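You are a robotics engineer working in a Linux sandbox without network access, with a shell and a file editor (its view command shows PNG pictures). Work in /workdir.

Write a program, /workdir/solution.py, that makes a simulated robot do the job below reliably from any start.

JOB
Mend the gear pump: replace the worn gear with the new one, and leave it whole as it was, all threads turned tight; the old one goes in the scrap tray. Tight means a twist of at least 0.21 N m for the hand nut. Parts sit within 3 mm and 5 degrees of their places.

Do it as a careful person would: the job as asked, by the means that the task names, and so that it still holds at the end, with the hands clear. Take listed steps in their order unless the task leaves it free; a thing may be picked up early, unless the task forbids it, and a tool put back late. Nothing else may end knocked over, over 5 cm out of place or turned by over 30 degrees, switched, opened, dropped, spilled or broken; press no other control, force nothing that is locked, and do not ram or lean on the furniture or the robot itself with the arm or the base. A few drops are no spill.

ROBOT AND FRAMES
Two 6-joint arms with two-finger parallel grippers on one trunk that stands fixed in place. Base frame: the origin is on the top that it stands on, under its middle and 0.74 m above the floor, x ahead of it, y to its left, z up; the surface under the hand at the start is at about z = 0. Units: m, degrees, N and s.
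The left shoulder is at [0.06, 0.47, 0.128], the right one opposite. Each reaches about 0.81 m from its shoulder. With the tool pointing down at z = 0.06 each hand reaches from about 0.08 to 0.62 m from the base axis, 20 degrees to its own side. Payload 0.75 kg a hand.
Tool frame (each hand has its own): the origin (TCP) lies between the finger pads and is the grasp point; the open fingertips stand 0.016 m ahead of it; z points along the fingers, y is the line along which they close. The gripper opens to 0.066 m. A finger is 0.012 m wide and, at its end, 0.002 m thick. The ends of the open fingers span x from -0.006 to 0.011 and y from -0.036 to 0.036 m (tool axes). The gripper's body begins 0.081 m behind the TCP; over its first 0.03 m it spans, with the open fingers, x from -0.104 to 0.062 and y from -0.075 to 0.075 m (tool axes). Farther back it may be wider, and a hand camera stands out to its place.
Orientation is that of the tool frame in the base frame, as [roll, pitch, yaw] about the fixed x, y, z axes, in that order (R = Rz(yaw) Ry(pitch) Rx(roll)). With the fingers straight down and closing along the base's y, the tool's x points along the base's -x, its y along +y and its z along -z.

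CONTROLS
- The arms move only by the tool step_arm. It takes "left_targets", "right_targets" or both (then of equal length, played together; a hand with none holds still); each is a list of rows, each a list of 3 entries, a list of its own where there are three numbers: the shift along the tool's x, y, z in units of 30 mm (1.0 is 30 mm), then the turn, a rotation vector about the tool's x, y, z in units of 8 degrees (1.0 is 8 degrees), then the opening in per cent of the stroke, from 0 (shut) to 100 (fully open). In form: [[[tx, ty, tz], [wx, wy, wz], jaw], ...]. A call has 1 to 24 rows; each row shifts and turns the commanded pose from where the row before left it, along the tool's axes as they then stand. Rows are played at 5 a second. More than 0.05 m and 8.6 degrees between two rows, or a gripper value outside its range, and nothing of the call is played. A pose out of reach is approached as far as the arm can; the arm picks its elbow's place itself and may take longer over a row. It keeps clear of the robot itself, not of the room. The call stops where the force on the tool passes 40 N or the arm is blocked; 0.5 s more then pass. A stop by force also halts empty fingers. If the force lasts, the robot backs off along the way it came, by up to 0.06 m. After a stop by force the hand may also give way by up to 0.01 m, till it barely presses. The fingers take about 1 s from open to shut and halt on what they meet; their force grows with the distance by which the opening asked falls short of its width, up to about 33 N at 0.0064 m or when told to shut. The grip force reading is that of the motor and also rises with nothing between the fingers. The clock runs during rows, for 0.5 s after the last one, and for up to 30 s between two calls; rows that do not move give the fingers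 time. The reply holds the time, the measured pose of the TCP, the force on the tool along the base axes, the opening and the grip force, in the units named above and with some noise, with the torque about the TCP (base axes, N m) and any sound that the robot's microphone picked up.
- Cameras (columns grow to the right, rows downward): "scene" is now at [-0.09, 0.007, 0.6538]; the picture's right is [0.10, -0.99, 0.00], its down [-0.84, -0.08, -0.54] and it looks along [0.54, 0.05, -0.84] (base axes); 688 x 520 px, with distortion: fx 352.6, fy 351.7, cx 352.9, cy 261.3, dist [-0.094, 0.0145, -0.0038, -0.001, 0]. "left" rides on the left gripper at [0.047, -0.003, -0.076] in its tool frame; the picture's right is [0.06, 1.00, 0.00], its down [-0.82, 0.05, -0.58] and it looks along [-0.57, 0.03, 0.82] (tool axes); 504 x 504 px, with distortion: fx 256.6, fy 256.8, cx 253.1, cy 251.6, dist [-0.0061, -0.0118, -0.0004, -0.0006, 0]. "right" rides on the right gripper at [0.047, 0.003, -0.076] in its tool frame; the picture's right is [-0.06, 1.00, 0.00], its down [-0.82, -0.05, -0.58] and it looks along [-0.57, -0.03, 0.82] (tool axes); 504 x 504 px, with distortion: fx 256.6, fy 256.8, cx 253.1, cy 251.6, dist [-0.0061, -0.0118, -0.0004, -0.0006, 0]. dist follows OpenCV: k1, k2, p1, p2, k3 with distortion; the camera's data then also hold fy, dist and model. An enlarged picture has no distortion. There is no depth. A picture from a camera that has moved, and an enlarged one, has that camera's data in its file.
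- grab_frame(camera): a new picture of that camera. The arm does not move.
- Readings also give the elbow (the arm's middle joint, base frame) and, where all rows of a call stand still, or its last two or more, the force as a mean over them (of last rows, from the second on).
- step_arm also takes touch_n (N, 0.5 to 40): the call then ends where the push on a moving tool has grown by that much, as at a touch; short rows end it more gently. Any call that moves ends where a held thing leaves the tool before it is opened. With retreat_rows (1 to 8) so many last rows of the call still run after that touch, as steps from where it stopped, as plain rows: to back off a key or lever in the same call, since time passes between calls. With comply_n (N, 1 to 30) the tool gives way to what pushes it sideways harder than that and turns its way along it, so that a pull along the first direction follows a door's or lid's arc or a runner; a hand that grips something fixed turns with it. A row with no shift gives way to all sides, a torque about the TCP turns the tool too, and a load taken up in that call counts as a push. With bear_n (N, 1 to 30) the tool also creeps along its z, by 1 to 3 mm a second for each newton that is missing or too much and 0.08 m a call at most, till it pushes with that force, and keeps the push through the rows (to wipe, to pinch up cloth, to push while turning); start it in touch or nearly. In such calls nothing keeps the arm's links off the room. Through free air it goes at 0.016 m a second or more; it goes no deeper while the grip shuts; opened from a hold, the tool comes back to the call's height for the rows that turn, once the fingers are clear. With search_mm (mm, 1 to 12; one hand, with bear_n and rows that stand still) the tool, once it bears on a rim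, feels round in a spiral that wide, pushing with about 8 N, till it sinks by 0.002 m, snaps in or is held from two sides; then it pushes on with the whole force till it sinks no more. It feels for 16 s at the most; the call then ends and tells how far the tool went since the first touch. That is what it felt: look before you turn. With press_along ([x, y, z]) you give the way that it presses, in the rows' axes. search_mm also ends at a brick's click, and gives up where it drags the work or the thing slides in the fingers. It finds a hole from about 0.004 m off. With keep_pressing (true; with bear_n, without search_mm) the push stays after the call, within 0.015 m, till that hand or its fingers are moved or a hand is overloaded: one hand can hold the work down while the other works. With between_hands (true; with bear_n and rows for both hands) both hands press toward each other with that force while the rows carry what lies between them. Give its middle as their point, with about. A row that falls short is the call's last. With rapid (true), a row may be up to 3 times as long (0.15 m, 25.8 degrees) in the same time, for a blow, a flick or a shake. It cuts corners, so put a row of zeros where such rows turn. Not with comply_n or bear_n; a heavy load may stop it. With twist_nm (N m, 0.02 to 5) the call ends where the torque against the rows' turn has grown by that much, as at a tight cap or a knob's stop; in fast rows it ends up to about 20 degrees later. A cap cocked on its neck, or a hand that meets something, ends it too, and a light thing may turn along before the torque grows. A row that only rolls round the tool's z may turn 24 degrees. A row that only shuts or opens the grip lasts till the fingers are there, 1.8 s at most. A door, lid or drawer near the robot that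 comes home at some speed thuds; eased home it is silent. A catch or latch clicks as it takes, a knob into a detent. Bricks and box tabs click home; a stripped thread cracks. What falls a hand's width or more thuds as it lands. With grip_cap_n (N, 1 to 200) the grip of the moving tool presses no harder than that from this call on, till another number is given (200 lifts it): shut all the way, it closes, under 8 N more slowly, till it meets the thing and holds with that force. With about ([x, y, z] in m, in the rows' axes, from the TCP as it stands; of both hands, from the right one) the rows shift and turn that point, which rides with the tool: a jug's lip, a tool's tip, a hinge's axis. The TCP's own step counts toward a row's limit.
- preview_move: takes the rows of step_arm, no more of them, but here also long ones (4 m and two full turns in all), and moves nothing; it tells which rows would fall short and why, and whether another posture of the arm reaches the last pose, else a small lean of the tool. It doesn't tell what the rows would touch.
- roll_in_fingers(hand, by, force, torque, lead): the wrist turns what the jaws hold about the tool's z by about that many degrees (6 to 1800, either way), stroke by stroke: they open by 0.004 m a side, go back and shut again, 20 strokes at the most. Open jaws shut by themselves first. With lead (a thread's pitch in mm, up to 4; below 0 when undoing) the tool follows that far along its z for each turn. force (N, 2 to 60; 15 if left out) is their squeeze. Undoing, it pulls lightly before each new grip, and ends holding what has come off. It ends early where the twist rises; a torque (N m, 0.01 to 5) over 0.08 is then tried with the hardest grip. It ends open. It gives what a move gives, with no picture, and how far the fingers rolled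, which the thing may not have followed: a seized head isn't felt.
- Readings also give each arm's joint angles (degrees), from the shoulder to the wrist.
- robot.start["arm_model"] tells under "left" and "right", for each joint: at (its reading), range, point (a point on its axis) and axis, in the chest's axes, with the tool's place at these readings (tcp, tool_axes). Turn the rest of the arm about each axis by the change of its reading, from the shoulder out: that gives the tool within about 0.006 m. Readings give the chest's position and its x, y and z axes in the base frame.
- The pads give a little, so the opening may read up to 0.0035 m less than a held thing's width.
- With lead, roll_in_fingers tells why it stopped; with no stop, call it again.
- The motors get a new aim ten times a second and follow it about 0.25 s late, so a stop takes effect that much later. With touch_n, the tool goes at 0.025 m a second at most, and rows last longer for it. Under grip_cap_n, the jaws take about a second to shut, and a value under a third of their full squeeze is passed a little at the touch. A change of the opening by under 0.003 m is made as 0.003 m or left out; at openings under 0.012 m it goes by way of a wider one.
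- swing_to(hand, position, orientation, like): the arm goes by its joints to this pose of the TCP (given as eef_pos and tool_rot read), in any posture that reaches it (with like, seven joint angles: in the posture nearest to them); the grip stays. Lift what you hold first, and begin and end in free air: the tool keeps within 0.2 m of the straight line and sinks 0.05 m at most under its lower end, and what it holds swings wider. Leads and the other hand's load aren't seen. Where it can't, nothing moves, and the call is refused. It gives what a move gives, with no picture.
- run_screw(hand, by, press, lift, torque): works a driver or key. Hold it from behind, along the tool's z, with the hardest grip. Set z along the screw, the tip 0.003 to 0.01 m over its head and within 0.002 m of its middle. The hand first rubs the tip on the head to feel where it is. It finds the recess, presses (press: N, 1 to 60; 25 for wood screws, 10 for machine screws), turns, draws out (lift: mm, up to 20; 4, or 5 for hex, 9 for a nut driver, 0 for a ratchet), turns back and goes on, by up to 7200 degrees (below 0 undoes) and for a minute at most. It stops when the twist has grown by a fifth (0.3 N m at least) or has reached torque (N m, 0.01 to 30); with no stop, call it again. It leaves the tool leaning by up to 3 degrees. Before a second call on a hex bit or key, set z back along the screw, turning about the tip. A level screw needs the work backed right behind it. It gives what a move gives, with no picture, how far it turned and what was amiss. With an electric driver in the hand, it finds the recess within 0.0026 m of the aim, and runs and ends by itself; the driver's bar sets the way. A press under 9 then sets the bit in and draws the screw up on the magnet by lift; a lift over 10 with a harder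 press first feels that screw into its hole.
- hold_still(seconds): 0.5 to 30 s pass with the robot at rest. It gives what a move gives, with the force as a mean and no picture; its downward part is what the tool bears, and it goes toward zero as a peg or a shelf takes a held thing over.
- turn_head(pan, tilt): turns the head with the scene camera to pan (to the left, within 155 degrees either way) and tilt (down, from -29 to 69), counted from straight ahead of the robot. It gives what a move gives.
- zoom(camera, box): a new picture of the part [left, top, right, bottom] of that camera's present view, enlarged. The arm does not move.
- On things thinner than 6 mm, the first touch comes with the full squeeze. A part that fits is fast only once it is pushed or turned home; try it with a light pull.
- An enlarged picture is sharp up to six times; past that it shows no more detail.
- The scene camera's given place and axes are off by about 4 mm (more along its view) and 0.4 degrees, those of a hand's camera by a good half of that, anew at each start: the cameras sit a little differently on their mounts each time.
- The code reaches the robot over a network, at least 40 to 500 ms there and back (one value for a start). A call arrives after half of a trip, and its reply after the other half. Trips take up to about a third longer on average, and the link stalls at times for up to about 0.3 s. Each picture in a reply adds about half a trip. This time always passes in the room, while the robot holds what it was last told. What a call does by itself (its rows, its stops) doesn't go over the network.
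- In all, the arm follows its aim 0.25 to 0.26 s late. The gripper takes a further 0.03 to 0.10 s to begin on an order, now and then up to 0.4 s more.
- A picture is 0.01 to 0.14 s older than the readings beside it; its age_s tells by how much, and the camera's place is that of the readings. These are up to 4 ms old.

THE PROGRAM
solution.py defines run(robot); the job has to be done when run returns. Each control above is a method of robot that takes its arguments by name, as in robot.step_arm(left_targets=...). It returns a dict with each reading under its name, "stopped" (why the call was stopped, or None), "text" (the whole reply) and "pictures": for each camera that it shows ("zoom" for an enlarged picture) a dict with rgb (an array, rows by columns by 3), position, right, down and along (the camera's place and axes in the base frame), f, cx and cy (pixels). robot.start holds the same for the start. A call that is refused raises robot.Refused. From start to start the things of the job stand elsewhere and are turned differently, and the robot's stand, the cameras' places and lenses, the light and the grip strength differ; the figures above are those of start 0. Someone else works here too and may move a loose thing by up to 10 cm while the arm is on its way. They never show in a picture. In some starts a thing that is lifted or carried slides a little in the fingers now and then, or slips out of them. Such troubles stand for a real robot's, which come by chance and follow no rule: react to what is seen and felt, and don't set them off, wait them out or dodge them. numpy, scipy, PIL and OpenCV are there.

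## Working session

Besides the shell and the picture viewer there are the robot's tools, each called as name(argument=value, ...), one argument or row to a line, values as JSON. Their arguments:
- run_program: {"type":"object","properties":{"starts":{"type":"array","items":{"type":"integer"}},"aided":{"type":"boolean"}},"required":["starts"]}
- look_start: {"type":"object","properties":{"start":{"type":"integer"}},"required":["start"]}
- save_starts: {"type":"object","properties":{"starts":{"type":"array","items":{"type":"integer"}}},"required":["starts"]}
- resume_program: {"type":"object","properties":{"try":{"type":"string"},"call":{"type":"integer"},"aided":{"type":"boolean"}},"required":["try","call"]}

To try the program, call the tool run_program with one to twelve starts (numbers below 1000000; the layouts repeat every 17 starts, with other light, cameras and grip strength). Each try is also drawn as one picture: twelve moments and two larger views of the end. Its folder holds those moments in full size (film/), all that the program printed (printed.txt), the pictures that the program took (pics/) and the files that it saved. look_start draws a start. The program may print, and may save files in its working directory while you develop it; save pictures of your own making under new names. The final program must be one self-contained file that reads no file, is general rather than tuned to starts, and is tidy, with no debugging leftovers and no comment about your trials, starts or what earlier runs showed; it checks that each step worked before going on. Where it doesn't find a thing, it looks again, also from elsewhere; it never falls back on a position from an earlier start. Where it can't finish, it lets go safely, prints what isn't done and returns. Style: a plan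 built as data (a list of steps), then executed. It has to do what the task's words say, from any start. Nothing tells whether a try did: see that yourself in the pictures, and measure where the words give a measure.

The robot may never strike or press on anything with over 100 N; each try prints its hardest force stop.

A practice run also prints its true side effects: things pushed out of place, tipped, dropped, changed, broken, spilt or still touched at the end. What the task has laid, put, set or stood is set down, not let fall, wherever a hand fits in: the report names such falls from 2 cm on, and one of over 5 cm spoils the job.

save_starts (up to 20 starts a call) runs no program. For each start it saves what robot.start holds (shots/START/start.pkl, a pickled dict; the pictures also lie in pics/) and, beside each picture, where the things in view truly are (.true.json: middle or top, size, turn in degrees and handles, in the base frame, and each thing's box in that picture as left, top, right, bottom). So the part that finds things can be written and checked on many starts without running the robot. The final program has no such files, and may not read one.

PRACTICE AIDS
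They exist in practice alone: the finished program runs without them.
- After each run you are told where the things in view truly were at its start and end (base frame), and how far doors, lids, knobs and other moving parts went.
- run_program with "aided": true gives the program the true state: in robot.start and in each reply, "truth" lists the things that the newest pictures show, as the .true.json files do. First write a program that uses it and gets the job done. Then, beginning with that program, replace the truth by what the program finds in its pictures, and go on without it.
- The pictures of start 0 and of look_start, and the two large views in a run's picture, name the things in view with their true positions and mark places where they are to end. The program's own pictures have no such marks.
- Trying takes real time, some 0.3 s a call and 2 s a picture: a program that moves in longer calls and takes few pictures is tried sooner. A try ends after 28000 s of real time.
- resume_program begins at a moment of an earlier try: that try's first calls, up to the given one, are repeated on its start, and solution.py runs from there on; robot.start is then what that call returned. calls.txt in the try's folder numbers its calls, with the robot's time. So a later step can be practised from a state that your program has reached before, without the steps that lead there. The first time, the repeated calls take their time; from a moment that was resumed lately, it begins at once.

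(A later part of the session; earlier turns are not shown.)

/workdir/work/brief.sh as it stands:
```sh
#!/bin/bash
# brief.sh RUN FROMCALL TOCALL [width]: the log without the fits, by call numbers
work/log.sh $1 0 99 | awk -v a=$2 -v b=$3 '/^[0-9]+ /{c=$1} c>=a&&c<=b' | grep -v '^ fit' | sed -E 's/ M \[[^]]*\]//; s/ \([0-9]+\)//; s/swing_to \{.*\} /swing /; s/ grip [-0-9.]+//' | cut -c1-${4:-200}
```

```bash
cd /workdir; cat src/70_fitter.py src/90_plan.py; cat work/dev.py work/j2.py work/j4.py
```

```text
# ----------------------------------------------------------------------------
# The work. Each step goes on from whatever state it finds, so it can be tried again.
# ----------------------------------------------------------------------------

SNUG, TIGHT = 0.15, 0.4  # N m as read, which includes the wrist's own friction
FREE_PULL = 19  # N: a nut that takes more to lift is still on its thread
OVER_BOSS = 86 * MM


class Fitter:
    def __init__(self, robot):
        self.arm = Arm(robot)
        self.bench = Bench(robot, self.arm)

    # Taking hold and letting go

    def reach_round(self, thing):
        """Brings the open fingers round a thing that has just been located."""
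        arm, bench = self.arm, self.bench
        first = bench.best_grasp(thing, thing.grasps())
        thing.shunned.append(first)
        above = shift(z=thing.shape[0].top + 6 * MM if thing.is_plate else 30 * MM if thing.fallen else 20 * MM)
        arm.jaw = thing.jaw_at(first)
        if thing.fallen or abs(arm.aim(first)[2]) > 30 * DEG:
            bench.travel(shift(z=30 * MM) @ above @ first)
        arm.move(above @ first)
        if not bench.seen_again(thing):
            raise Trouble('a part is no longer where it was')
        tool = min(thing.grasps(), key=lambda tool: norm(to_twist(inv(first) @ tool)))
        arm.settle(above @ tool, (1.5, 9, 2, 3), tries=2)
        arm.move(tool, 5 * MM, touch_n=25)
        arm.settle(tool, (0.8, 1.1, 0.8, 1.5), tries=2)
        thing.shunned.clear()

    def close_on(self, thing):
        arm, bench = self.arm, self.bench
        grip = inv(arm.pose) @ (thing.pose if thing.is_plate else thing.facing(thing.pose, yaw_of(arm.pose)))
        arm.queue_rest()
        arm.queue_jaw(0)
        arm.play()
        if not bench.grips(thing):
            raise Trouble('the fingers did not close on the part')
        bench.held, bench.grip = thing, grip

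    def let_go(self, jaw):
        arm, bench = self.arm, self.bench
        bench.solids()
        bench.held, arm.load = None, 0.0
        arm.queue_rest()
        arm.queue_jaw(min(jaw, STROKE))
        arm.play()

    def lift(self):
        """Lifts the held thing clear of the pump or of its floor."""
        arm, bench, thing = self.arm, self.bench, self.bench.held
        arm.load = thing.weight
        bench.solids()
        if bench.in_pump(thing):
            rise = thing.entry + 12 * MM - bench.raised(thing)
            axis = (bench.pump @ thing.home - thing.pose)[:2, 3].clip(-MM, MM) / 2
            arm.push(shift(*axis, max(rise, 0)) @ arm.pose, 5 * MM)
        else:
            arm.push(shift(z=20 * MM) @ arm.pose, 7 * MM)

    def take(self, thing, unless):
        """Lifts the thing with a good grip, unless it already lies as it should. Tells whether it is held.

        A thing that has fallen over, or sits badly in the fingers, is first stood on the mat.
        """
        bench = self.bench
        for _ in range(4):
            if bench.held is not thing:
                bench.locate(thing)
                if unless(thing):
                    return False
                self.reach_round(thing)
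                if thing.shape is NUT and bench.is_seated(thing):
                    self.unscrew(thing)
                else:
                    self.close_on(thing)
            self.lift()
            if bench.measure_grip() and not thing.fallen:
                return True
            self.lay_down(bench.free_spot())
        raise Trouble('a part cannot be given a good grip')

    def lay_down(self, pose):
        """Sets the held thing down in this pose and rises over it."""
        arm, bench, thing = self.arm, self.bench, self.bench.held
        bench.travel(shift(z=28 * MM) @ pose @ inv(bench.grip))
        sure = bench.measure_grip()
        tool = pose @ inv(bench.grip)
        arm.move(shift(z=(12 if sure else 24) * MM) @ tool, 7 * MM)
        arm.push(shift(z=-12 * MM) @ tool, 2.5 * MM, touch_n=8)
        self.let_go(max(thing.jaw + 8 * MM, arm.opening + 12 * MM))
        arm.move(shift(z=thing.height - thing.hold[1] + 30 * MM) @ arm.pose, 15 * MM)

    def recover(self):
        """After a trouble: keeps a part that is still held, else opens the fingers and rises."""
        arm, thing = self.arm, self.bench.held
        arm.rows = []
        if not (thing and arm.holding):
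            self.let_go(thing.jaw if thing else max(arm.opening + 6 * MM, arm.jaw))
            arm.push(shift(z=max(0.13 - arm.pose[2, 3], 0)) @ arm.pose, 15 * MM)

    # Nuts

    def regrip(self, nut, way):
        """Grips a nut anew, with the wrist wound back for a stroke that is clockwise if way is 1."""
        arm = self.arm
        place = *(self.bench.pump @ nut.home)[:2, 3], max(nut.pose[2, 3] + nut.hold[1], OVER_BOSS) + TIP
        arm.queue_rest(downward(place, yaw_of(arm.pose)))
        arm.queue_jaw(nut.jaw)
        arm.queue_roll(arm.angles[5] - way * WRIST_END)
        arm.play()
        arm.settle(downward(place, yaw_of(arm.pose)), (1.5, 1.5, 1, 8), tries=2)
        arm.queue_rest()
        arm.queue_jaw(0)
        arm.queue(shift(z=-1.5 * MM * (way > 0)) @ arm.command)

    def turn_nut(self, nut, angle, pace=None, **options):
        """Turns the gripped nut clockwise and keeps count of its height."""
        arm, bench = self.arm, self.bench
        before = arm.angles[5]
        arm.queue_roll(angle, pace)
        arm.play(**options)
        if not bench.grips(nut):
            raise Trouble('the fingers did not close on the nut')
        height = bench.raised(nut) + (arm.angles[5] - before) / (2 * np.pi) * PITCH
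        nut.pose = bench.pump @ nut.home @ shift(z=np.clip(height, 0, THREAD))

    def unscrew(self, nut):
        """Turns a nut between the open fingers until a light pull lifts it."""
        arm, bench = self.arm, self.bench
        for _ in range(11):
            self.regrip(nut, -1)
            self.turn_nut(nut, arm.angles[5] - WRIST_END)
            if bench.raised(nut) > THREAD - PITCH / 2:
                tool = arm.pose
                arm.push(shift(z=4.5 * MM) @ tool, 2 * MM)
                if (arm.pose - tool)[2, 3] > 2.2 * MM and arm.pull < FREE_PULL:
                    bench.held, bench.grip = nut, inv(tool) @ nut.facing(nut.pose, yaw_of(tool))
                    return
                arm.push(tool)
        raise Trouble('the nut does not come off')

    def tighten(self, nut):
        """Runs a nut down, and turns it in small steps once it resists, until it is tight."""
        arm = self.arm
        for _ in range(11):
            self.regrip(nut, 1)
            torques = [0.0]
            while arm.angles[5] > 10 * DEG - WRIST_END and len(torques) < 60:
                self.turn_nut(nut, (1 if torques[-1] > TIGHT else 2.5) * DEG)
                torques.append(arm.torque)
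                if min(torques[-2:]) > TIGHT:
                    return
                if max(torques[-2:]) < SNUG:
                    pace = 15 * DEG if self.bench.raised(nut) < 3 * PITCH else None
                    self.turn_nut(nut, arm.angles[5] + WRIST_END, pace, twist_nm=SNUG)
        raise Trouble('the nut does not get tight')

    def screw_on(self, nut):
        arm, bench = self.arm, self.bench
        self.put_in(nut)
        self.reach_round(nut)
        self.tighten(nut)
        arm.queue_jaw(nut.jaw)
        arm.play()
        arm.move(shift(z=25 * MM) @ arm.pose, 15 * MM)
        if not bench.revisit(nut) or bench.raised(nut) > 1.5 * MM:
            raise Trouble('the nut is not down on the cover')

    # The other steps

    def find_pump(self, _):
        arm, bench = self.arm, self.bench
        bench.face_the_work()
        for view in bench.lookouts(OPEN_AIR):
            bench.pump = bench.pump_in(view)
            if bench.pump is not None:
                bench.take_stock()
                arm.jaw = STROKE
                arm.travel(bench.pump @ downward((0, 0, 0.16), np.pi / 2), 0.2)
                if bench.eye.calibrate() and bench.first_bearings():
                    return
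        raise Trouble('the pump is nowhere to be seen')

    def set_aside(self, thing):
        bench = self.bench
        if self.take(thing, unless=bench.is_aside):
            self.lay_down(bench.free_spot())
            bench.locate(thing)
            if not bench.is_aside(thing):
                raise Trouble('a part is still on the pump')

    def tell_gears(self, worn):
        """Finds out in which pocket the worn gear is."""
        bench = self.bench
        drive, new = bench.things['drive gear'], bench.things['new gear']
        for yaw in (0, np.pi / 2):
            bench.travel(bench.pump @ downward((0, 0, 0.125), yaw))
            for pockets in (POCKETS, POCKETS[::-1]):
                for gear, x in zip((drive, worn, new), pockets + pockets[1:]):
                    gear.home = shift(x * MM, 0, 15.3 * MM)
                drive.pose, worn.pose = bench.pump @ drive.home, bench.pump @ worn.home
                if bench.seen_in_pump(worn) and bench.seen_in_pump(drive):
                    return
        raise Trouble('the gears cannot be told apart')

    def scrap(self, gear):
        bench, tray = self.bench, self.bench.things['tray']
        if self.take(gear, unless=bench.is_in_tray):
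            bench.locate(tray)
            self.lay_down(gear.resting((*tray.pose[:2, 3], TRAY_FLOOR), yaw_of(gear.pose)))
            bench.locate(gear)
        bench.locate(tray)
        if not bench.is_in_tray(gear):
            raise Trouble('the gear is not in the tray')

    def seat_for(self, thing, yaw):
        """The thing's pose in the pump that is turned nearest to yaw; a gear's meshes with the drive gear."""
        bench = self.bench
        seat = bench.pump @ thing.home
        if thing.shape is GEAR:
            seat = seat @ turn(z=thing.period / 2 - yaw_of(inv(bench.pump) @ bench.things['drive gear'].pose))
        return thing.facing(shift(z=THREAD * (thing.shape is NUT)) @ seat, yaw)

    def lower_to(self, pose):
        """Lowers the held thing to this pose. Tells whether it got there."""
        arm, bench, thing = self.arm, self.bench, self.bench.held
        arm.push(shift(z=-2 * MM) @ pose @ inv(bench.grip), 4 * MM, touch_n=22)
        bench.check_grip()
        return (thing.pose - pose)[2, 3] < 2 * MM and tilt_of(thing.pose) < 4 * DEG

    def put_in(self, thing):
        arm, bench = self.arm, self.bench
        if not self.take(thing, unless=bench.is_seated):
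            return
        home = bench.pump @ thing.home
        seat = self.seat_for(thing, bench.yaw_at_pump(thing))
        bench.travel(shift(z=STUD_TOP + 12 * MM - seat[2, 3]) @ seat @ inv(bench.grip))
        bench.check_grip()
        if thing.shape is not GEAR:
            bench.take_bearings()
        elif not bench.seen_in_pump(bench.things['drive gear']):
            raise Trouble('the drive gear is not to be seen')
        seat = self.seat_for(thing, yaw_of(seat))
        mouth = shift(z=home[2, 3] + thing.entry - seat[2, 3]) @ seat
        arm.move(shift(z=7 * MM) @ mouth @ inv(bench.grip), 12 * MM)
        for aside in np.array([(0, 0), (0, 0), (0.8, 0), (-0.8, 0), (0, 0.8), (0, -0.8)]) * MM:
            arm.move(shift(*aside, 3 * MM) @ mouth @ inv(bench.grip), 4 * MM)
            bench.take_bearings()
            bench.check_grip()
            arm.settle(shift(*aside, 2.5 * MM) @ mouth @ inv(bench.grip), (0.45, 1.3, 0.6, 0.35),
                       ahead=TIP + thing.hold[1])
            if self.lower_to(shift(*aside, -5 * MM) @ mouth) and self.lower_to(seat):
                break
            arm.push(shift(z=7 * MM) @ mouth @ inv(bench.grip), 5 * MM)
        else:
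            raise Trouble('a part does not go in')
        self.let_go(thing.jaw)
        arm.move(shift(z=thing.height - thing.hold[1] + 25 * MM) @ arm.pose, 15 * MM)
        if not (bench.seen_in_pump(thing) and bench.is_seated(thing)):
            raise Trouble('a part is not down in its place')

    def withdraw(self, _):
        """Sets down what is still held, and lifts the open hand clear."""
        arm, bench = self.arm, self.bench
        self.recover()
        if bench.held:
            self.lift()
            self.lay_down(bench.free_spot())
        arm.jaw = STROKE
        arm.travel(downward((*arm.pose[:2, 3], 0.25), yaw_of(arm.pose)), 0.25)


# ----------------------------------------------------------------------------
# The plan
# ----------------------------------------------------------------------------

PLAN = [
    ('find the pump', Fitter.find_pump, None),
    ('take off the left nut', Fitter.set_aside, 'left nut'),
    ('take off the right nut', Fitter.set_aside, 'right nut'),
    ('lift off the cover', Fitter.set_aside, 'cover'),
    ('lift off the bearing plate', Fitter.set_aside, 'bearing plate'),
    ('lift off the wear plate', Fitter.set_aside, 'wear plate'),
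    ('find the worn gear', Fitter.tell_gears, 'worn gear'),
    ('put the worn gear in the scrap tray', Fitter.scrap, 'worn gear'),
    ('put in the new gear', Fitter.put_in, 'new gear'),
    ('put back the wear plate', Fitter.put_in, 'wear plate'),
    ('put back the bearing plate', Fitter.put_in, 'bearing plate'),
    ('put back the cover', Fitter.put_in, 'cover'),
    ('screw on the left nut', Fitter.screw_on, 'left nut'),
    ('screw on the right nut', Fitter.screw_on, 'right nut'),
    ('go over the left nut again', Fitter.screw_on, 'left nut'),
    ('see that the worn gear is still in the tray', Fitter.scrap, 'worn gear'),
    ('take the hand away', Fitter.withdraw, None),
]
ATTEMPTS = 6


def carry_out(fitter, step, refusal):
    """Tries a step until it has worked. Tells whether it has."""
    words, action, name = step
    for attempt in range(ATTEMPTS):
        try:
            if attempt:
                fitter.recover()
            action(fitter, fitter.bench.things.get(name))
            return True
        except (Trouble, refusal) as trouble:
            print(f'{words}: {trouble}')
    return False


def run(robot):
    fitter = Fitter(robot)
    for number, step in enumerate(PLAN):
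        if not carry_out(fitter, step, robot.Refused):
            carry_out(fitter, PLAN[-1], robot.Refused)
            print('Not done:', '; '.join(words for words, _, _ in PLAN[number:-1] or [step]))
            return
    print('The pump is mended.')


# ============================ development wrapper ============================
import pickle, os, time, glob, json, traceback
np.set_printoptions(precision=2, suppress=True, linewidth=170)
def tw(T):
    t=to_twist(T); return np.r_[t[:3]/MM,t[3:]/DEG]
class G: fitter=None; robot=None; f=None; nfit=0; true0=None; t0=time.time(); tag=''; truth=[]; marks=[]
def log(*a):
    G.f.write(' '.join(str(x) for x in a)+'\n'); G.f.flush()
def PP():
    p=G.fitter and G.fitter.bench.pump
    return np.eye(4) if p is None or p is False else p
def show_pose(T):
    T=inv(PP())@T; return '%s yaw %.1f tilt %s'%(T[:3,3]/MM,yaw_of(T)/DEG,T[:2,2]/DEG)
def true_lines(*names):
    for t in G.truth:
        if any(n in t['name'] for n in names) and G.true0 is not None:
            c=np.array(t.get('centre',t.get('top')))-[*G.true0,0]
            if norm(c)<.45: log('        TRUE',t['name'],np.array([c[1],-c[0],c[2]])/MM,'yaw',t['yaw']-90,'tilt',t.get('tilt'),t.get('foot_top_z'))
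class Proxy:
    def __init__(s,robot): s.r=robot; s.start=robot.start; s.Refused=robot.Refused; s.n=0; s.last=robot.start; s.t=robot.start.get('t')
    def __getattr__(s,name):
        fn=getattr(s.r,name)
        def call(**k):
            r=fn(**k); s.n+=1; s.last=r; s.t=r.get('t',s.t)
            if r.get('truth'): G.truth=r['truth']
            o={a:b for a,b in k.items() if 'targets' not in a}
            line='%d %s %s'%(s.n,name,o or '')
            if 'left_targets' in k:
                rows=k['left_targets']; line+=' rows %d d %s w %s jaw %.1f'%(len(rows),np.sum([x[0] for x in rows],0)*30,np.sum([x[1] for x in rows],0)*8,rows[-1][2]*.66)
            if 'left_eef_pos' in r:
                line+='\n      t %.1f (%.0f) F %s M %s open %.1f grip %.1f q5 %.1f'%(r['t'],time.time()-G.t0,np.array(r['left_contact_force']),np.array(r['left_moment']),r['left_opening']*1e3,r['left_grasp_force'],r['left_joint angles'][6])
                if G.fitter:
                    arm=G.fitter.arm; old=dict(arm.__dict__); arm.note(r); line+=' tip '+show_pose(arm.pose@shift(z=TIP)); arm.__dict__.update(old)
                if r.get('stopped'): line+='\n      STOP '+r['stopped']
                if r.get('sound'): line+='\n      SOUND '+str(r['sound'])
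            log(line)
            return r
        return call
_fit_edges=fit_edges
def fit_edges(view,shape,guess,doubt,others=(),**o):
    fit=_fit_edges(view,shape,guess,doubt,others,**o); G.nfit+=1
    name=next((k for k,v in globals().items() if v is shape and k.isupper()),'other')
    log('    fit %d %s sup %.2f n %d %s  off %s'%(G.nfit,name,fit.support,fit.count,show_pose(view.pose@fit.pose),tw(inv(guess)@fit.pose)))
    im=((view.rgb/255)**.8*255).astype(np.uint8)
    for pose,col in ((guess,(255,0,255)),(fit.pose,(0,255,0))):
        p=visible_edges(shape,pose,others)[0]; px=view.project(apply(pose,p))
        for u in px[view.shows(px)][::1 if col[1] else 3]: cv2.circle(im,tuple(int(x) for x in np.rint(u*16)),12,col,-1,cv2.LINE_AA,4)
    cv2.putText(im,'%d %s %.2f c%d'%(G.nfit,name,fit.support,G.robot.n),(4,18),0,.6,(255,255,0),2)
    cv2.imwrite('fit_%04d.jpg'%G.nfit,im[...,::-1],[1,88])
    d={k:v for k,v in view.__dict__.items() if k not in('rgb','blocked')}
    G.fits.append(dict(n=G.nfit,call=G.robot.n,name=name,view=d,blocked=cv2.imencode('.png',view.blocked)[1],guess=guess,doubt=doubt,options=o,pose=fit.pose,pump=PP(),truth=G.truth,place=G.place,
        others=[(next((k for k,v in globals().items() if v is s and k.isupper()),None),p) for s,p in others]))
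    return fit
G.fits=[]
_accept=Bench.accept
def accept(self,view,thing,fit,**k):
    found=_accept(self,view,thing,fit,**k); name=next(k for k,v in self.things.items() if v is thing)
    log('    recognise',name,found,'sup %.2f tilt %.0f'%(fit.support,tilt_of(view.pose@fit.pose)/DEG),'centre',apply(inv(PP())@view.pose@fit.pose,[0,0,thing.height/2])/MM); true_lines(name.split()[-1] if 'nut' in name else name); return found
Bench.accept=accept
_identify=Bench.identify
def identify(self,view,thing,place):
    log('  > identify',apply(inv(PP()),place)/MM,'first fit',G.nfit+1); G.place=(next(k for k,v in self.things.items() if v is thing),place)
    try: return _identify(self,view,thing,place)
    finally: G.place=None
G.place=None
Bench.identify=identify
def traced(cls,*names):
    for name in names:
        def make(fn,name):
            def call(self,*a,**k):
                log('  >',name); return fn(self,*a,**k)
            return call
        setattr(cls,name,make(getattr(cls,name),name))
traced(Fitter,*[n for n in Fitter.__dict__ if n[0]!='_' and not any(s[1] is getattr(Fitter,n) for s in PLAN)]); traced(Bench,'locate','search','inspect','measure_grip','free_spot','travel')
def print(*a):
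    import builtins; builtins.print(*a); log('PRINT',*a)
def save_state(fitter,number):
    b=fitter.bench; cut=lambda o,*k:{a:v for a,v in o.__dict__.items() if a not in k}
    state=dict(number=number,t=G.robot.t,call=G.robot.n,start=G.start,true0=G.true0,arm=cut(fitter.arm,'robot','reply'),eye=cut(b.eye,'robot','arm','lens'),lens=b.eye.lens.__dict__,
        bench=cut(b,'robot','arm','eye','things','held','scene'),scene=b.scene.__dict__,held=next((k for k,v in b.things.items() if v is b.held),None),things={k:(v.home,v.pose,v.fallen) for k,v in b.things.items()})
    for k in('lens','scene'): state[k]=dict(state[k],rgb=state[k]['rgb'].astype(np.uint8)[:1,:1],blocked=state[k]['blocked'].shape)
    pickle.dump(state,open('ckpt_%02d.pkl'%number,'wb'))
def load_state(robot):
    states=[pickle.load(open(f,'rb')) for f in sorted(glob.glob('/workdir/runs/*_start%d*/ckpt_*.pkl'%G.start))]
    s=min(states[::-1],key=lambda s:abs(s['t']-robot.start['t'])+50*norm(s['arm']['reading'][:3,3]-robot.start['left_eef_pos']))
    print('resuming at step',s['number'],'t',s['t'],robot.start['t'])
    def new(cls,d): o=cls.__new__(cls); o.__dict__.update(d); return o
    view=lambda d:new(View,dict(d,blocked=np.zeros(d['blocked'],np.uint8)))
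    arm=new(Arm,dict(s['arm'],robot=robot)); arm.note(robot.start)
    b=new(Bench,dict(s['bench'],robot=robot,arm=arm,things=loose_things(),scene=view(s['scene']),eye=new(HandCamera,dict(s['eye'],robot=robot,arm=arm,lens=view(s['lens'])))))
    for k,(home,pose,fallen) in s['things'].items(): b.things[k].home,b.things[k].pose,b.things[k].fallen=home,pose,fallen
    b.held=b.things.get(s['held']); G.true0=s['true0']; robot.n=s['call']
    return new(Fitter,dict(arm=arm,bench=b)),s['number']
def steps(fitter,first,last):
    for number in range(first,min(last,len(PLAN))):
        log('=====',number,PLAN[number][0]); ok=carry_out(fitter,PLAN[number],G.robot.Refused)
        (log if ok else print)('step',number,PLAN[number][0],'ok' if ok else 'FAILED','call',G.robot.n,'t',G.robot.t,'real %.0f'%(time.time()-G.t0))
        log('LEADS',(fitter.arm.leads/DEG).ravel())
        if not ok: return False
        if 'left_eef_pos' not in G.robot.last: G.robot.hold_still(seconds=.5)
        save_state(fitter,number+1); G.marks.append('%d@%d'%(number+1,G.robot.n))
        pickle.dump(G.fits,open('fits.pkl','wb'))
    return True
def run(robot):
    G.f=open('calls.log','a'); G.start=int(os.getcwd().split('_start')[-1].split('_')[0]); G.robot=robot=Proxy(robot); G.t0=time.time()
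    for t in robot.start.get('truth',[]):
        if t['name']=='pump cover': G.true0=t['centre'][:2]
    try:
        fitter,first=load_state(robot) if robot.start['t']>1 else (Fitter(robot),0)
        G.fitter=fitter; job(fitter,first)
    except Exception: print(traceback.format_exc())
    finally: pickle.dump(G.fits,open('fits.pkl','wb')); print('ckpts',*G.marks,'real %.0f'%(time.time()-G.t0))
ATTEMPTS=3
def job(fitter,first): steps(fitter,first,99)
ATTEMPTS=4
DROPS={'new gear':0,'left nut':1,'right nut':1,'cover':1,'wear plate':1}
_travel=Bench.travel
def travel(self,tool):
    name=next((k for k,v in self.things.items() if v is self.held),None)
    if not DROPS.get(name): return _travel(self,tool)
    DROPS[name]-=1; arm=self.arm; print('  injected drop of',name,'call',G.robot.n)
    def play(**o):
        del arm.play
        k=max(len(arm.rows)-5,len(arm.rows)//2)
        for r in arm.rows[k:]: r[2]=min(100,100*(arm.opening+8*MM)/STROKE)
        arm.play(**o); arm.queue_jaw(0); return arm.play()
    arm.play=play
    return _travel(self,tool)
Bench.travel=travel
def shuffle(f,thing):
    f.take(thing,unless=lambda t:False); f.lay_down(f.bench.free_spot()); f.bench.locate(thing)
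PLAN[1:1]=[('shuffle gear',lambda f,t:shuffle(f,t),'new gear')]
DROPS['new gear']=1
def job(fitter,first):
    for n in range(first,7):
        if not steps(fitter,n,n+1):
            carry_out(fitter,PLAN[-1],G.robot.Refused)
            if n!=1: break
```

```bash
cd /workdir; cat work/lg.sh; work/lg.sh 025_38 205 300 | cut -c1-200 | head -170
```

```text
#!/bin/bash
# lg.sh RUN FROMCALL TOCALL: short log
work/brief.sh $1 $2 $3 250 | grep -v "^ > \(measure_grip\|seat_for\|travel\|locate\|take\|turn_nut\|lift\|close_on\)" | sed -E "s/ w \[[^]]*\]//; s/'touch_n'/T/; s/'twist_nm'/W/; s/ jaw [0-9.]+//; s/ t [0-9.]+//; s/recognise/rec/; s/centre //" | cut -c1-${4:-150}
206 rows 1 d [-2.97 0.71 -6.66] F [1.7 -0.5 -3.4] open 10.6 q5 -18.3 tip [-18.29 -1.47 78.01] yaw 28.9 tilt [0.37 -0.]
207 rows 1 d [-1.24 0.66 -0.93] F [-0.2 -1.7 -3.9] open 10.6 q5 -18.4 tip [-18.61 -1.79 78.29] yaw 28.8 tilt [0.28 -0.06]
 > lower_to
208 {T: 22} rows 4 d [4.44 -2.05 17.25] F [2.3 -3.4 15.6] open 10.6 q5 -18.5 tip [-18.96 -2.52 70.83] yaw 28.7 tilt [0.29 -0.06]
 rec new gear True sup 0.99 tilt 0 [-15.88 -1.62 59.71]
 TRUE new gear [-16. -1. 60.] yaw -234.0 tilt 1 [0.035, 0.085]
 > lower_to
210 {T: 22} rows 7 d [0.08 -0.9 19.96] F [-4. 0.7 -0.6] open 10.8 q5 -18.7 tip [-17.76 -0.78 66.22] yaw 28.6 tilt [-0.18 -0.24]
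 STOP row 6 (left hand): the force on the tool changed by as much as was asked
211 swing F [0.2 1.4
 rec new gear True sup 0.81 tilt 5 [-14.99 -0.22 57.79]
 TRUE new gear [-15. -0. 58.] yaw -232.0 tilt 8 [0.031, 0.085]
213 rows 4 d [-4.52 0.87 -12.72] F [-7.7 8. -4.3] open 10.8 q5 -18.8 tip [-19.4 -2.05 81.2] yaw 26.8 tilt [3.43 1.81]
214 rows 3 d [4.14 -1.21 9.12] F [1.7 -1.6 6.6] open 10.8 q5 -18.8 tip [-18.65 -1.31 77.34] yaw 26.7 tilt [3.57 1.99]
 rec new gear True sup 1.00 tilt 4 [-15.57 -0.4 68.77]
 TRUE new gear [-15. -0. 69.] yaw -234.0 tilt 4 [0.043, 0.095]
217 rows 1 d [-5.28 1.04 -3.45] F [-7.1 8.3 -3.4] open 10.6 q5 -18.4 tip [-18.67 -2.44 75.99] yaw 26.7 tilt [6.11 3.95]
218 rows 1 d [0.13 -0.77 0.41] F [-7.3 8.8 -3.5] open 10.6 q5 -18.5 tip [-18.86 -2.3 76.52] yaw 26.5 tilt [6.55 4.39]
219 rows 1 d [3.17 -0.82 -3.24] F [11.2 -7.8 0.] open 10.6 q5 -18.4 tip [-19.96 -2.6 77.09] yaw 26.6 tilt [6.15 4.08]
220 rows 1 d [1.12 -0.09 6.24] F [3.3 -3.5 3.9] open 10.6 q5 -18.8 tip [-19.57 -2.09 76.49] yaw 26.2 tilt [6.13 4.12]
221 rows 1 d [-0.34 0.07 0.33] F [-0.8 0.1 1.4] open 10.6 q5 -18.5 tip [-19.47 -1.98 76.3] yaw 26.4 tilt [6.12 4.15]
 > lower_to
222 {T: 22} rows 4 d [-0.69 -0.44 11.84] F [1.8 -0.8 6.1] open 10.6 q5 -18.3 tip [-19.21 -1.29 64.98] yaw 26.5 tilt [6.17 4.28]
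 rec new gear True sup 1.00 tilt 0 [-15.71 -0.13 56.46]
 TRUE new gear [-16. -0. 57.] yaw -234.0 tilt 0 [0.031, 0.082]
 > lower_to
224 {T: 22} rows 6 d [-2.53 -0.89 19.78] F [-6. 6.1 -5.2] open 10.6 q5 -18.6 tip [-18.19 -0.82 57.14] yaw 26.1 tilt [6.43 4.23]
 STOP row 6 (left hand): the force on the tool changed by as much as was asked
225 swing F [1.9 0.9 
 rec new gear True sup 1.00 tilt 0 [-15.02 0.38 49.01]
 TRUE new gear [-15. -0. 49.] yaw -234.0 tilt 0 [0.024, 0.074]
227 rows 6 d [-1.08 1.55 -29.73] F [-0.3 1.9 -10.7] open 10.6 q5 -17.9 tip [-20.69 -2.11 81.09] yaw 26.4 tilt [6.72 3.9]
228 rows 3 d [3.85 -0.43 17.52] F [0.8 -2.6 7.1] open 10.6 q5 -17.8 tip [-20.27 -1.91 75.68] yaw 26.4 tilt [6.68 3.98]
 rec new gear True sup 0.99 tilt 0 [-16.6 -0.52 67.55]
 TRUE new gear [-17. -1. 67.] yaw -234.0 tilt 0 [0.042, 0.092]
231 rows 1 d [-1.01 1.22 -6.9] F [-1.7 0.2 -6.4] open 10.6 q5 -18.0 tip [-18.17 -0.95 75.01] yaw 26.3 tilt [7.16 4.31]
232 rows 1 d [-1.23 0.47 -2.65] F [3.8 -5.8 -3.8] open 10.6 q5 -18.1 tip [-19.09 -2.27 75.96] yaw 26.3 tilt [6.68 3.94]
 > lower_to
233 {T: 22} rows 4 d [1.22 -2.31 19.6] F [0. -1.2 7.5] open 10.6 q5 -18.1 tip [-19.17 -1.94 65.35] yaw 26.3 tilt [6.69 4.16]
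 rec new gear True sup 0.99 tilt 0 [-15.68 -0.99 56.42]
 TRUE new gear [-16. -1. 56.] yaw -234.0 tilt 0 [0.031, 0.082]
 > lower_to
235 {T: 22} rows 6 d [-2.48 -2.34 19.58] F [-3.6 3.1 -3.9] open 10.6 q5 -18.3 tip [-18.33 -1.01 57.55] yaw 25.9 tilt [6.69 3.97]
 STOP row 6 (left hand): the force on the tool changed by as much as was asked
236 swing F [0.6 0.5
 rec new gear True sup 1.00 tilt 0 [-14.96 -0.01 49.7]
 TRUE new gear [-15. -0. 50.] yaw -234.0 tilt 0 [0.025, 0.075]
238 rows 6 d [-1.27 1.27 -29.06] F [-1.8 1.1 -10.3] open 10.6 q5 -17.7 tip [-20.15 -2.15 80.44] yaw 26.3 tilt [6.79 3.55]
239 rows 3 d [4.95 -2.33 17.37] F [1. -1. 6.] open 10.6 q5 -17.3 tip [-18.73 -0.82 74.79] yaw 26.7 tilt [7.21 4.05]
 rec new gear True sup 1.00 tilt 0 [-15.25 0.67 66.09]
 TRUE new gear [-15. 1. 66.] yaw -234.0 tilt 0 [0.041, 0.091]
242 rows 1 d [-0.53 0.55 -8.34] F [7.3 -7.4 -2.2] open 10.6 q5 -17.7 tip [-19. -0.31 74.89] yaw 26.3 tilt [6.79 3.79]
243 rows 1 d [-3. 1.76 -1.08] F [-3.7 1.8 -4.1] open 10.6 q5 -17.8 tip [-18.64 -0.86 75.57] yaw 26.3 tilt [6.66 3.6]
 > lower_to
244 {T: 22} rows 4 d [2.29 -3.08 18.54] F [1.8 -2. 6.6] open 10.6 q5 -17.8 tip [-18.85 -1.12 65.88] yaw 26.2 tilt [6.45 3.58]
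 rec new gear True sup 1.00 tilt 0 [-15.61 -0.02 57.48]
 TRUE new gear [-16. -0. 58.] yaw -234.0 tilt 0 [0.032, 0.083]
 > lower_to
246 {T: 22} rows 6 d [-2.58 -0.06 19.54] F [-4.9 4.3 -5.7] open 10.6 q5 -18.0 tip [-18.07 -0.8 56.39] yaw 26.1 tilt [6.47 3.55]
 STOP row 6 (left hand): the force on the tool changed by as much as was asked
247 swing F [-2. 3.8
 rec new gear True sup 1.00 tilt 1 [-14.9 0.08 48.87]
 TRUE new gear [-15. -0. 49.] yaw -234.0 tilt 1 [0.024, 0.074]
249 rows 6 d [-1.76 1.58 -30.08] F [0.4 1.4 -10.6] open 10.6 q5 -17.6 tip [-19.68 -2.11 81.07] yaw 26.3 tilt [6.93 3.51]
250 rows 3 d [5.57 -0.43 17.07] F [1.3 -2. 6.3] open 10.6 q5 -17.7 tip [-18.64 -1.88 75.36] yaw 26.2 tilt [6.94 3.51]
 rec new gear True sup 0.99 tilt 0 [-15.39 -0.57 67.05]
 TRUE new gear [-15. -1. 67.] yaw -234.0 tilt 0 [0.042, 0.092]
253 rows 1 d [-0.59 -0.02 -8.89] F [4. -5.7 -5.6] open 10.6 q5 -17.7 tip [-18.23 -1.32 75.07] yaw 26.2 tilt [7.11 3.6]
 > lower_to
254 {T: 22} rows 4 d [0.08 -0.62 18.5] F [1.9 -2.5 6.4] open 10.6 q5 -17.8 tip [-17.97 -1.58 65.49] yaw 26.2 tilt [6.81 3.54]
 rec new gear True sup 0.99 tilt 0 [-14.48 -0.24 57.3]
 TRUE new gear [-15. -0. 57.] yaw -234.0 tilt 0 [0.032, 0.082]
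 > lower_to
256 {T: 22} rows 6 d [-3.8 -2.71 19.55] F [-1.5 0.8 -4.3] open 10.6 q5 -17.9 tip [-18.32 -0.95 57.33] yaw 26.0 tilt [6.83 3.72]
 STOP row 6 (left hand): the force on the tool changed by as much as was asked
257 swing F [-2.1 3.
 rec new gear True sup 1.00 tilt 0 [-14.92 0.15 49.63]
 TRUE new gear [-15. -0. 50.] yaw -234.0 tilt 0 [0.024, 0.075]
259 rows 6 d [-1.56 1.61 -29.25] F [0.6 1.8 -10.] open 10.6 q5 -17.6 tip [-20.65 -2.89 80.54] yaw 26.1 tilt [6.65 2.99]
260 rows 3 d [4.24 -2.67 16.99] F [1.6 -1.6 7.2] open 10.6 q5 -17.5 tip [-19.25 -1.88 76.24] yaw 26.1 tilt [7.26 3.55]
 rec new gear True sup 0.99 tilt 0 [-15.93 -0.89 67.43]
 TRUE new gear [-16. -1. 67.] yaw -234.0 tilt 0 [0.042, 0.093]
263 rows 1 d [-0.27 -0.08 -7.3] F [10.5 -8.3 0.1] open 10.6 q5 -17.4 tip [-20.09 -1.6 75.04] yaw 26.2 tilt [6.87 3.23]
 > lower_to
264 {T: 22} rows 4 d [-0.13 0.66 17.07] F [0.8 -3.2 5.9] open 10.6 q5 -17.6 tip [-19.45 -1.53 65.88] yaw 26.1 tilt [6.84 3.28]
 rec new gear True sup 0.99 tilt 0 [-16.43 -0.43 56.93]
 TRUE new gear [-16. -0. 57.] yaw -234.0 tilt 0 [0.032, 0.082]
 > lower_to
266 {T: 22} rows 6 d [-1.59 -0.15 19.88] F [-4.6 2.9 -3.8] open 10.6 q5 -18.0 tip [-18.27 -0.94 56.91] yaw 25.7 tilt [6.76 3.41]
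 STOP row 6 (left hand): the force on the tool changed by as much as was asked
267 swing F [-1.5 3.
 rec new gear True sup 1.00 tilt 0 [-15.04 -0.02 49.05]
 TRUE new gear [-15. -0. 49.] yaw -234.0 tilt 0 [0.024, 0.074]
269 rows 6 d [-1.73 1.62 -29.59] F [-1.2 3.2 -8.6] open 10.6 q5 -17.6 tip [-20.84 -2.6 82.34] yaw 26.0 tilt [6.56 2.93]
PRINT put in the new gear: a part does not go in
 > recover
270 rows 2 d [-0.22 0.88 -5.15] F [0. -0.8 -8.9] open 10.6 q5 -17.6 tip [-22.13 -3.27 86.74] yaw 26.1 tilt [6.25 2.67]
 rec new gear True sup 0.99 tilt 1 [-18.75 -2.55 78.99]
 TRUE new gear [-19. -3. 78.] yaw -234.0 tilt 1 [0.053, 0.104]
272 rows 6 d [9.44 0.88 -47.48] F [1.4 0.7 -9.8] open 10.6 q5 -18.1 tip [-18.85 -0.02 134.81] yaw 26.0 tilt [7.17 3.6]
 rec new gear True sup 0.99 tilt 0 [-15.45 1.21 127.41]
 TRUE new gear [-15. 1. 127.] yaw -234.0 tilt 0 [0.102, 0.152]
 rec drive gear True sup 1.00 tilt 0 [15.26 -0.43 40.26]
 TRUE drive gear [15. -0. 40.] yaw -180.0 tilt 0 [0.015, 0.065]
276 rows 6 d [-5.39 -1.49 65.91] F [0.4 -1.7 6.3] open 10.6 q5 -17.4 tip [-17.9 -0.89 80.07] yaw 26.6 tilt [6.78 3.37]
277 rows 3 d [-1.77 -2.02 3.75] F [1.1 0.5 5.1] open 10.6 q5 -17.2 tip [-18.78 -0.69 75.79] yaw 26.6 tilt [7.01 3.59]
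 rec new gear True sup 0.99 tilt 0 [-15.42 0.49 67.48]
 TRUE new gear [-15. 1. 67.] yaw -233.0 tilt 0 [0.042, 0.092]
280 rows 1 d [-1.92 2.54 -8.56] F [4.1 -3.8 -4.6] open 10.6 q5 -17.2 tip [-19.37 -0.95 75.3] yaw 26.5 tilt [6.89 3.41]
281 rows 1 d [0.18 0.65 1.22] F [3.5 -3.9 -2.1] open 10.6 q5 -17.3 tip [-20.01 -2.06 75.46] yaw 26.5 tilt [6.63 3.26]
282 rows 1 d [2.43 -1.26 1.18] F [8.8 -6.8 -3.2] open 10.6 q5 -17.2 tip [-19.58 -2.48 75.35] yaw 26.5 tilt [6.68 3.17]
283 rows 1 d [-0.34 -0.44 -0.26] F [8.4 -6.5 -2.] open 10.6 q5 -17.2 tip [-19.28 -2.08 75.26] yaw 26.5 tilt [6.68 3.17]
284 rows 1 d [-1.69 0.48 0.19] F [-0.1 -1. -4.4] open 10.6 q5 -17.3 tip [-19.65 -1.3 74.99] yaw 26.5 tilt [6.63 3.26]
 > lower_to
285 {T: 22} rows 4 d [1.12 -0.44 16.19] F [1.6 -1.9 5.8] open 10.6 q5 -17.4 tip [-19.54 -1.37 65.31] yaw 26.3 tilt [6.69 3.36]
 rec new gear True sup 0.99 tilt 0 [-16.23 -0.41 56.64]
 TRUE new gear [-16. -0. 57.] yaw -234.0 tilt 0 [0.031, 0.082]
 > lower_to
287 {T: 22} rows 6 d [-2.42 -1.31 19.58] F [-4.6 4. -4.1] open 10.6 q5 -17.7 tip [-18.48 -0.73 57.03] yaw 26.0 tilt [6.8 3.36]
 STOP row 6 (left hand): the force on the tool changed by as much as was asked
288 swing F [-1.5
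 rec new gear True sup 1.00 tilt 0 [-15. 0.27 49.32]
 TRUE new gear [-15. -0. 49.] yaw -234.0 tilt 0 [0.024, 0.075]
290 rows 6 d [-0.81 2.4 -29.64] F [-1. 1. -10.1] open 10.6 q5 -17.5 tip [-19.81 -2.69 81.58] yaw 26.5 tilt [6.52 3.22]
291 rows 3 d [3.43 -2.76 17.38] F [2.1 -0.9 6.6] open 10.6 q5 -17.4 tip [-20.21 -2.56 75.86] yaw 26.5 tilt [6.63 3.26]
 rec new gear True sup 0.99 tilt 0 [-16.82 -1.37 67.59]
 TRUE new gear [-17. -1. 67.] yaw -233.0 tilt 0 [0.042, 0.092]
294 rows 1 d [1.69 0.84 -7.01] F [7.3 -6.3 -3.9] open 10.6 q5 -17.2 tip [-19.34 -2.12 75.34] yaw 26.6 tilt [6.79 3.37]
295 rows 1 d [-1.03 0.48 -1.65] F [7.3 -4.5 -4.] open 10.6 q5 -17.2 tip [-19.22 -2.04 75.73] yaw 26.6 tilt [6.84 3.28]
 > lower_to
296 {T: 22} rows 4 d [-0.21 -1.01 18.78] F [0.4 -2.4 5.8] open 10.6 q5 -17.3 tip [-19.16 -1.33 65.18] yaw 26.4 tilt [6.85 3.47]
 rec new gear True sup 1.00 tilt 0 [-15.46 0.3 56.46]
 TRUE new gear [-15. -0. 56.] yaw -234.0 tilt 0 [0.031, 0.081]
 > lower_to
298 {T: 22} rows 6 d [-2.37 -0.47 19.8] F [-5.5 3.1 -5.8] open 10.6 q5 -17.9 tip [-18.25 -0.85 57.23] yaw 26.0 tilt [6.78 3.58]
 STOP row 6 (left hand): the force on the tool changed by as much as was asked
299 swing F [1.6 0.
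 rec new gear True sup 1.00 tilt 0 [-15.1 0.15 49.37]
 TRUE new gear [-15. -0. 49.] yaw -234.0 tilt 0 [0.024, 0.075]
```

```bash
cd /workdir; work/lg.sh 025_38 330 375 | cut -c1-200 | grep -v TRUE | tail -45; grep -n -A3 "^\(222\|224\|225\) " runs/025_start38/calls.log | cut -c1-220
```

```text
339 rows 3 d [3.23 -2.34 16.96] F [1.5 -1.9 5.4] open 10.6 q5 -16.9 tip [-19.56 -1.87 76.08] yaw 26.6 tilt [7.15 3.33]
 rec new gear True sup 0.99 tilt 0 [-15.9 -0.54 67.52]
342 rows 1 d [-3.96 1.47 -5.07] F [-7.1 6.1 -1.7] open 10.6 q5 -17.4 tip [-19.34 -1.67 75.12] yaw 26.1 tilt [7.12 3.35]
343 rows 1 d [0.14 -0. -1.32] F [-7.5 6. -4.8] open 10.6 q5 -17.4 tip [-20.77 -1.6 76.35] yaw 26.2 tilt [6.94 3.5]
344 rows 1 d [4.11 -0.2 3.49] F [3.5 -3.7 2.6] open 10.6 q5 -17.1 tip [-20.08 -3.12 76.52] yaw 26.6 tilt [6.97 3.23]
345 rows 1 d [0.07 -2.27 0.91] F [6. -4.8 3.1] open 10.6 q5 -17.2 tip [-18.7 -1.25 74.61] yaw 26.3 tilt [7.2 3.43]
346 rows 1 d [-4.68 2.35 -4.56] F [-6.8 4.6 -5.] open 10.6 q5 -17.4 tip [-21.09 -1.22 75.93] yaw 26.1 tilt [6.86 3.44]
 > lower_to
347 {T: 22} rows 4 d [3.78 -0.26 16.74] F [0.8 -2.7 6.3] open 10.6 q5 -17.4 tip [-19.74 -1.44 64.67] yaw 26.3 tilt [6.89 3.59]
 rec new gear True sup 0.99 tilt 0 [-16.42 -0.15 56.31]
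 > lower_to
349 {T: 22} rows 6 d [-2.28 -2.1 19.42] F [-4.5 4.1 -5.6] open 10.6 q5 -18.0 tip [-18.33 -0.57 57.43] yaw 25.6 tilt [7.11 3.58]
 STOP row 6 (left hand): the force on the tool changed by as much as was asked
350 swing F [1. -0.
 rec new gear True sup 0.99 tilt 0 [-14.93 0.12 49.48]
352 rows 6 d [-0.94 1.69 -29.] F [-0.2 0.5 -9.7] open 10.6 q5 -17.5 tip [-19.9 -1.6 80.77] yaw 26.2 tilt [6.89 3.37]
PRINT put in the new gear: a part does not go in
 > recover
353 rows 2 d [0.96 1.43 -4.97] F [-0.6 -0.9 -10.3] open 10.6 q5 -17.8 tip [-19.52 -1.49 86.2] yaw 26.0 tilt [6.89 3.35]
 rec new gear True sup 0.99 tilt 1 [-16.2 -0.7 78.25]
355 rows 11 d [7.28 -3.8 -48.15] F [8.3 -7.8 3.1] open 10.6 q5 -49.1 tip [-20.81 1.03 140.04] yaw -9.2 tilt [7.87 -1.26]
 rec new gear True sup 0.99 tilt 0 [-17.05 -0.48 131.94]
 rec drive gear True sup 1.00 tilt 0 [15.32 -0.31 40.12]
359 rows 6 d [-7.18 -2.68 65.5] F [1.2 -1.8 6.] open 10.6 q5 -48.1 tip [-18.4 2.01 79.89] yaw -9.4 tilt [7.89 -1.16]
360 rows 3 d [-1.79 -0.31 3.64] F [1. -2.3 6.2] open 10.6 q5 -48.5 tip [-19.16 1.45 75.88] yaw -9.9 tilt [7.66 -1.3]
 rec new gear True sup 0.99 tilt 0 [-15.15 0.19 67.32]
 > lower_to
363 {T: 22} rows 4 d [-2.14 -0.64 9.5] F [1.9 -1. 6.8] open 10.6 q5 -48.3 tip [-19.24 1.36 66.08] yaw -9.8 tilt [7.62 -1.18]
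 rec new gear True sup 1.00 tilt 0 [-16.04 -0.07 57.9]
 > lower_to
365 {T: 22} rows 6 d [-2.84 -0.87 19.61] F [1.5 -1.7 17.3] open 10.6 q5 -47.4 tip [-19.17 1.08 48.04] yaw -9.7 tilt [7.74 -1.32]
 rec new gear True sup 1.00 tilt 0 [-15.79 -0.17 39.56]
 > let_go
367 rows 3 d [-0.34 2.46 -6.7] F [0.3 -0.3 -0.2] open 25.7 q5 -47.4 tip [-20.14 0.75 47.61] yaw -9.7 tilt [7.56 -1.58]
368 rows 4 d [3.59 3.78 -45.91] F [-0.6 1. -8.6] open 25.7 q5 -48.6 tip [-19.25 1.25 86.54] yaw -9.8 tilt [7.56 -1.75]
 rec new gear True sup 0.99 tilt 0 [-15.68 0.31 40.26]
step 8 put in the new gear ok call 370 real 1725
LEADS [-0.29 -1.6 -0.79 -0.17 -0.26 -0.02 0.23 0.23 0.17 0.19 0.3 0.09]
371 hold_still {'seconds': 0.5} F [1.2 -0.4 -8.6] open 25.7 q5 -48.6 tip [-19.99 0.26 88.18] yaw -9.7 tilt [7.34 -1.8]
===== 9 put back the wear plate
372 rows 15 d [-51.82 -192.09 31.04] F [0.5 -1.8 5.9] open 65.7 q5 -5.3 tip [-144.88 160.24 54.87] yaw -0.3 tilt [-0.73 -0.19]
 rec wear plate True sup 1.00 tilt 0 [-139.6 161.11 2.49]
 > reach_round
374 rows 3 d [4.27 -2.21 39.84] F [1.8 -2.1 5.9] open 65.7 q5 -5.2 tip [-141.86 160.71 13.03] yaw -0.1 tilt [0.29 -0.06]
 rec wear plate True sup 0.99 tilt 1 [-139.74 160.91 2.11]
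715:222 step_arm {'touch_n': 22} rows 4 d [-0.69 -0.44 11.84] w [0.05 0.21 0.06] jaw 0.0
716-      t 449.4 (1160) F [ 1.8 -0.8  6.1] M [0.23 0.29 0.02] open 10.6 grip 33.0 q5 -18.3 tip [-19.21  -1.29  64.98] yaw 26.5 tilt [6.17 4.28]
717-  > measure_grip
718-223 zoom {'camera': 'left', 'box': [179, 122, 323, 266]}
--
723:224 step_arm {'touch_n': 22} rows 6 d [-2.53 -0.89 19.78] w [-0.19  0.1   0.24] jaw 0.0
724-      t 452.5 (1170) F [-6.   6.1 -5.2] M [-0.38 -0.41 -0.07] open 10.6 grip 32.8 q5 -18.6 tip [-18.19  -0.82  57.14] yaw 26.1 tilt [6.43 4.23]
725-      STOP stopped in row 6 (left hand): the force on the tool changed by as much as was asked; the commanded pose now lies on the row's line, as far along as the tool got
726:225 swing_to {'hand': 'left', 'position': [0.2644987104839372, 0.29689979793344884, 0.07783099628522426], 'like': [42.3, -5.0, 0.0, 127.5, -3.2, 63.8, -18.6], 'orientation': [179.019638266933, -5.790856771874042, 117
727-      t 453.7 (1174) F [ 1.9  0.9 -1.8] M [-0.02  0.07  0.03] open 10.6 grip 33.3 q5 -18.2 tip [-18.34  -0.72  57.34] yaw 26.3 tilt [6.56 4.21]
728-  > measure_grip
729-226 zoom {'camera': 'left', 'box': [179, 122, 323, 266]}
```

```bash
cd /workdir; for d in runs/024_start* runs/025_start*; do echo -n "$d: "; awk '/^===== /{s=$2} /STOP/{print s ":" substr($0,index($0,"STOP")+5,60)}' $d/calls.log | grep -v "torque" | sed -E 's/\(left hand\): //; s/the force on the tool changed.*/T/; s/row //' | tr '\n' ';' ; echo; done
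```

```text
runs/024_start25: 1:stopped in 9 T;2:stopped in 9 T;3:stopped in 8 T;4:stopped in 9 T;5:stopped in 9 T;7:stopped in 8 T;
runs/024_start26: 1:stopped in 9 T;2:stopped in 9 T;3:stopped in 10 T;4:stopped in 8 T;5:stopped in 8 T;7:stopped in 8 T;
runs/024_start27: 1:stopped in 8 T;2:stopped in 7 T;3:stopped in 9 T;4:stopped in 7 T;5:stopped in 6 the held thing left the tool; ;5:stopped in 9 T;7:stopped in 7 T;
runs/024_start28: 1:stopped in 8 T;2:stopped in 8 T;3:stopped in 9 T;4:stopped in 9 T;
runs/024_start29: 1:stopped in 5 T;2:stopped in 8 T;3:stopped in 9 T;4:stopped in 7 the held thing left the tool; ;4:stopped in 9 T;5:stopped in 8 T;7:stopped in 5 T;
runs/024_start30: 1:stopped in 8 T;2:stopped in 8 T;3:stopped in 10 T;4:stopped in 8 T;5:stopped in 8 T;7:stopped in 8 T;
runs/024_start31: 1:stopped in 8 T;2:stopped in 8 T;3:stopped in 9 T;4:stopped in 9 T;5:stopped in 7 T;7:stopped in 8 T;10:stopped in 5 the held thing left the tool; ;
runs/024_start32: 1:stopped in 8 T;2:stopped in 6 the held thing left the tool; ;2:stopped in 5 the held thing left the tool; ;2:stopped in 6 the held thing left the tool; ;
runs/025_start33: 1:stopped in 7 T;2:stopped in 7 T;3:stopped in 9 T;4:stopped in 10 T;5:stopped in 6 T;7:stopped in 6 T;
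runs/025_start34: 1:stopped in 7 T;2:stopped in 8 T;3:stopped in 9 T;4:stopped in 7 T;5:stopped in 8 T;7:stopped in 6 T;13:stopped in 14 the force on the tool passed ;
runs/025_start35: 1:stopped in 6 T;2:stopped in 5 T;3:stopped in 9 T;4:stopped in 7 T;5:stopped in 8 T;7:stopped in 6 T;8:stopped in 1 the held thing left the tool; ;9:stopped in 7 the held thing left the tool; ;11:stopped in 5 the held thing left the tool; ;
runs/025_start36: 1:stopped in 9 T;2:stopped in 7 T;3:stopped in 10 T;4:stopped in 9 T;5:stopped in 8 T;7:stopped in 7 T;
runs/025_start37: 1:stopped in 10 T;2:stopped in 10 T;3:stopped in 8 T;4:stopped in 10 T;5:stopped in 9 T;7:stopped in 10 T;
runs/025_start38: 1:stopped in 8 T;2:stopped in 9 T;3:stopped in 9 T;4:stopped in 8 T;5:stopped in 8 T;7:stopped in 10 T;8:stopped in 6 T;8:stopped in 6 T;8:stopped in 6 T;8:stopped in 6 T;8:stopped in 6 T;8:stopped in 6 T;8:stopped in 6 T;8:stopped in 6 T;8:stopped in 6 T;8:stopped in 6 T;8:stopped in 6 T;8:stopped in 6 T;
runs/025_start39: 1:stopped in 9 T;2:stopped in 9 T;3:stopped in 10 T;4:stopped in 10 T;5:stopped in 9 T;7:stopped in 8 T;
runs/025_start40: 1:stopped in 8 T;2:stopped in 7 T;3:stopped in 9 T;4:stopped in 9 T;5:stopped in 8 T;7:stopped in 9 T;
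runs/025_start41: 1:stopped in 8 T;2:stopped in 9 T;3:stopped in 9 T;4:stopped in 9 T;5:stopped in 8 T;7:stopped in 9 the held thing left the tool; ;
runs/025_start42: 1:stopped in 7 T;2:stopped in 7 T;3:stopped in 9 T;4:stopped in 7 T;5:stopped in 8 T;7:stopped in 7 T;
runs/025_start43: 1:stopped in 8 T;2:stopped in 8 T;3:stopped in 9 T;4:stopped in 10 T;5:stopped in 8 T;7:stopped in 9 T;
runs/025_start44: 1:stopped in 8 T;2:stopped in 9 T;3:stopped in 8 T;4:stopped in 10 T;5:stopped in 10 T;7:stopped in 9 T;
```

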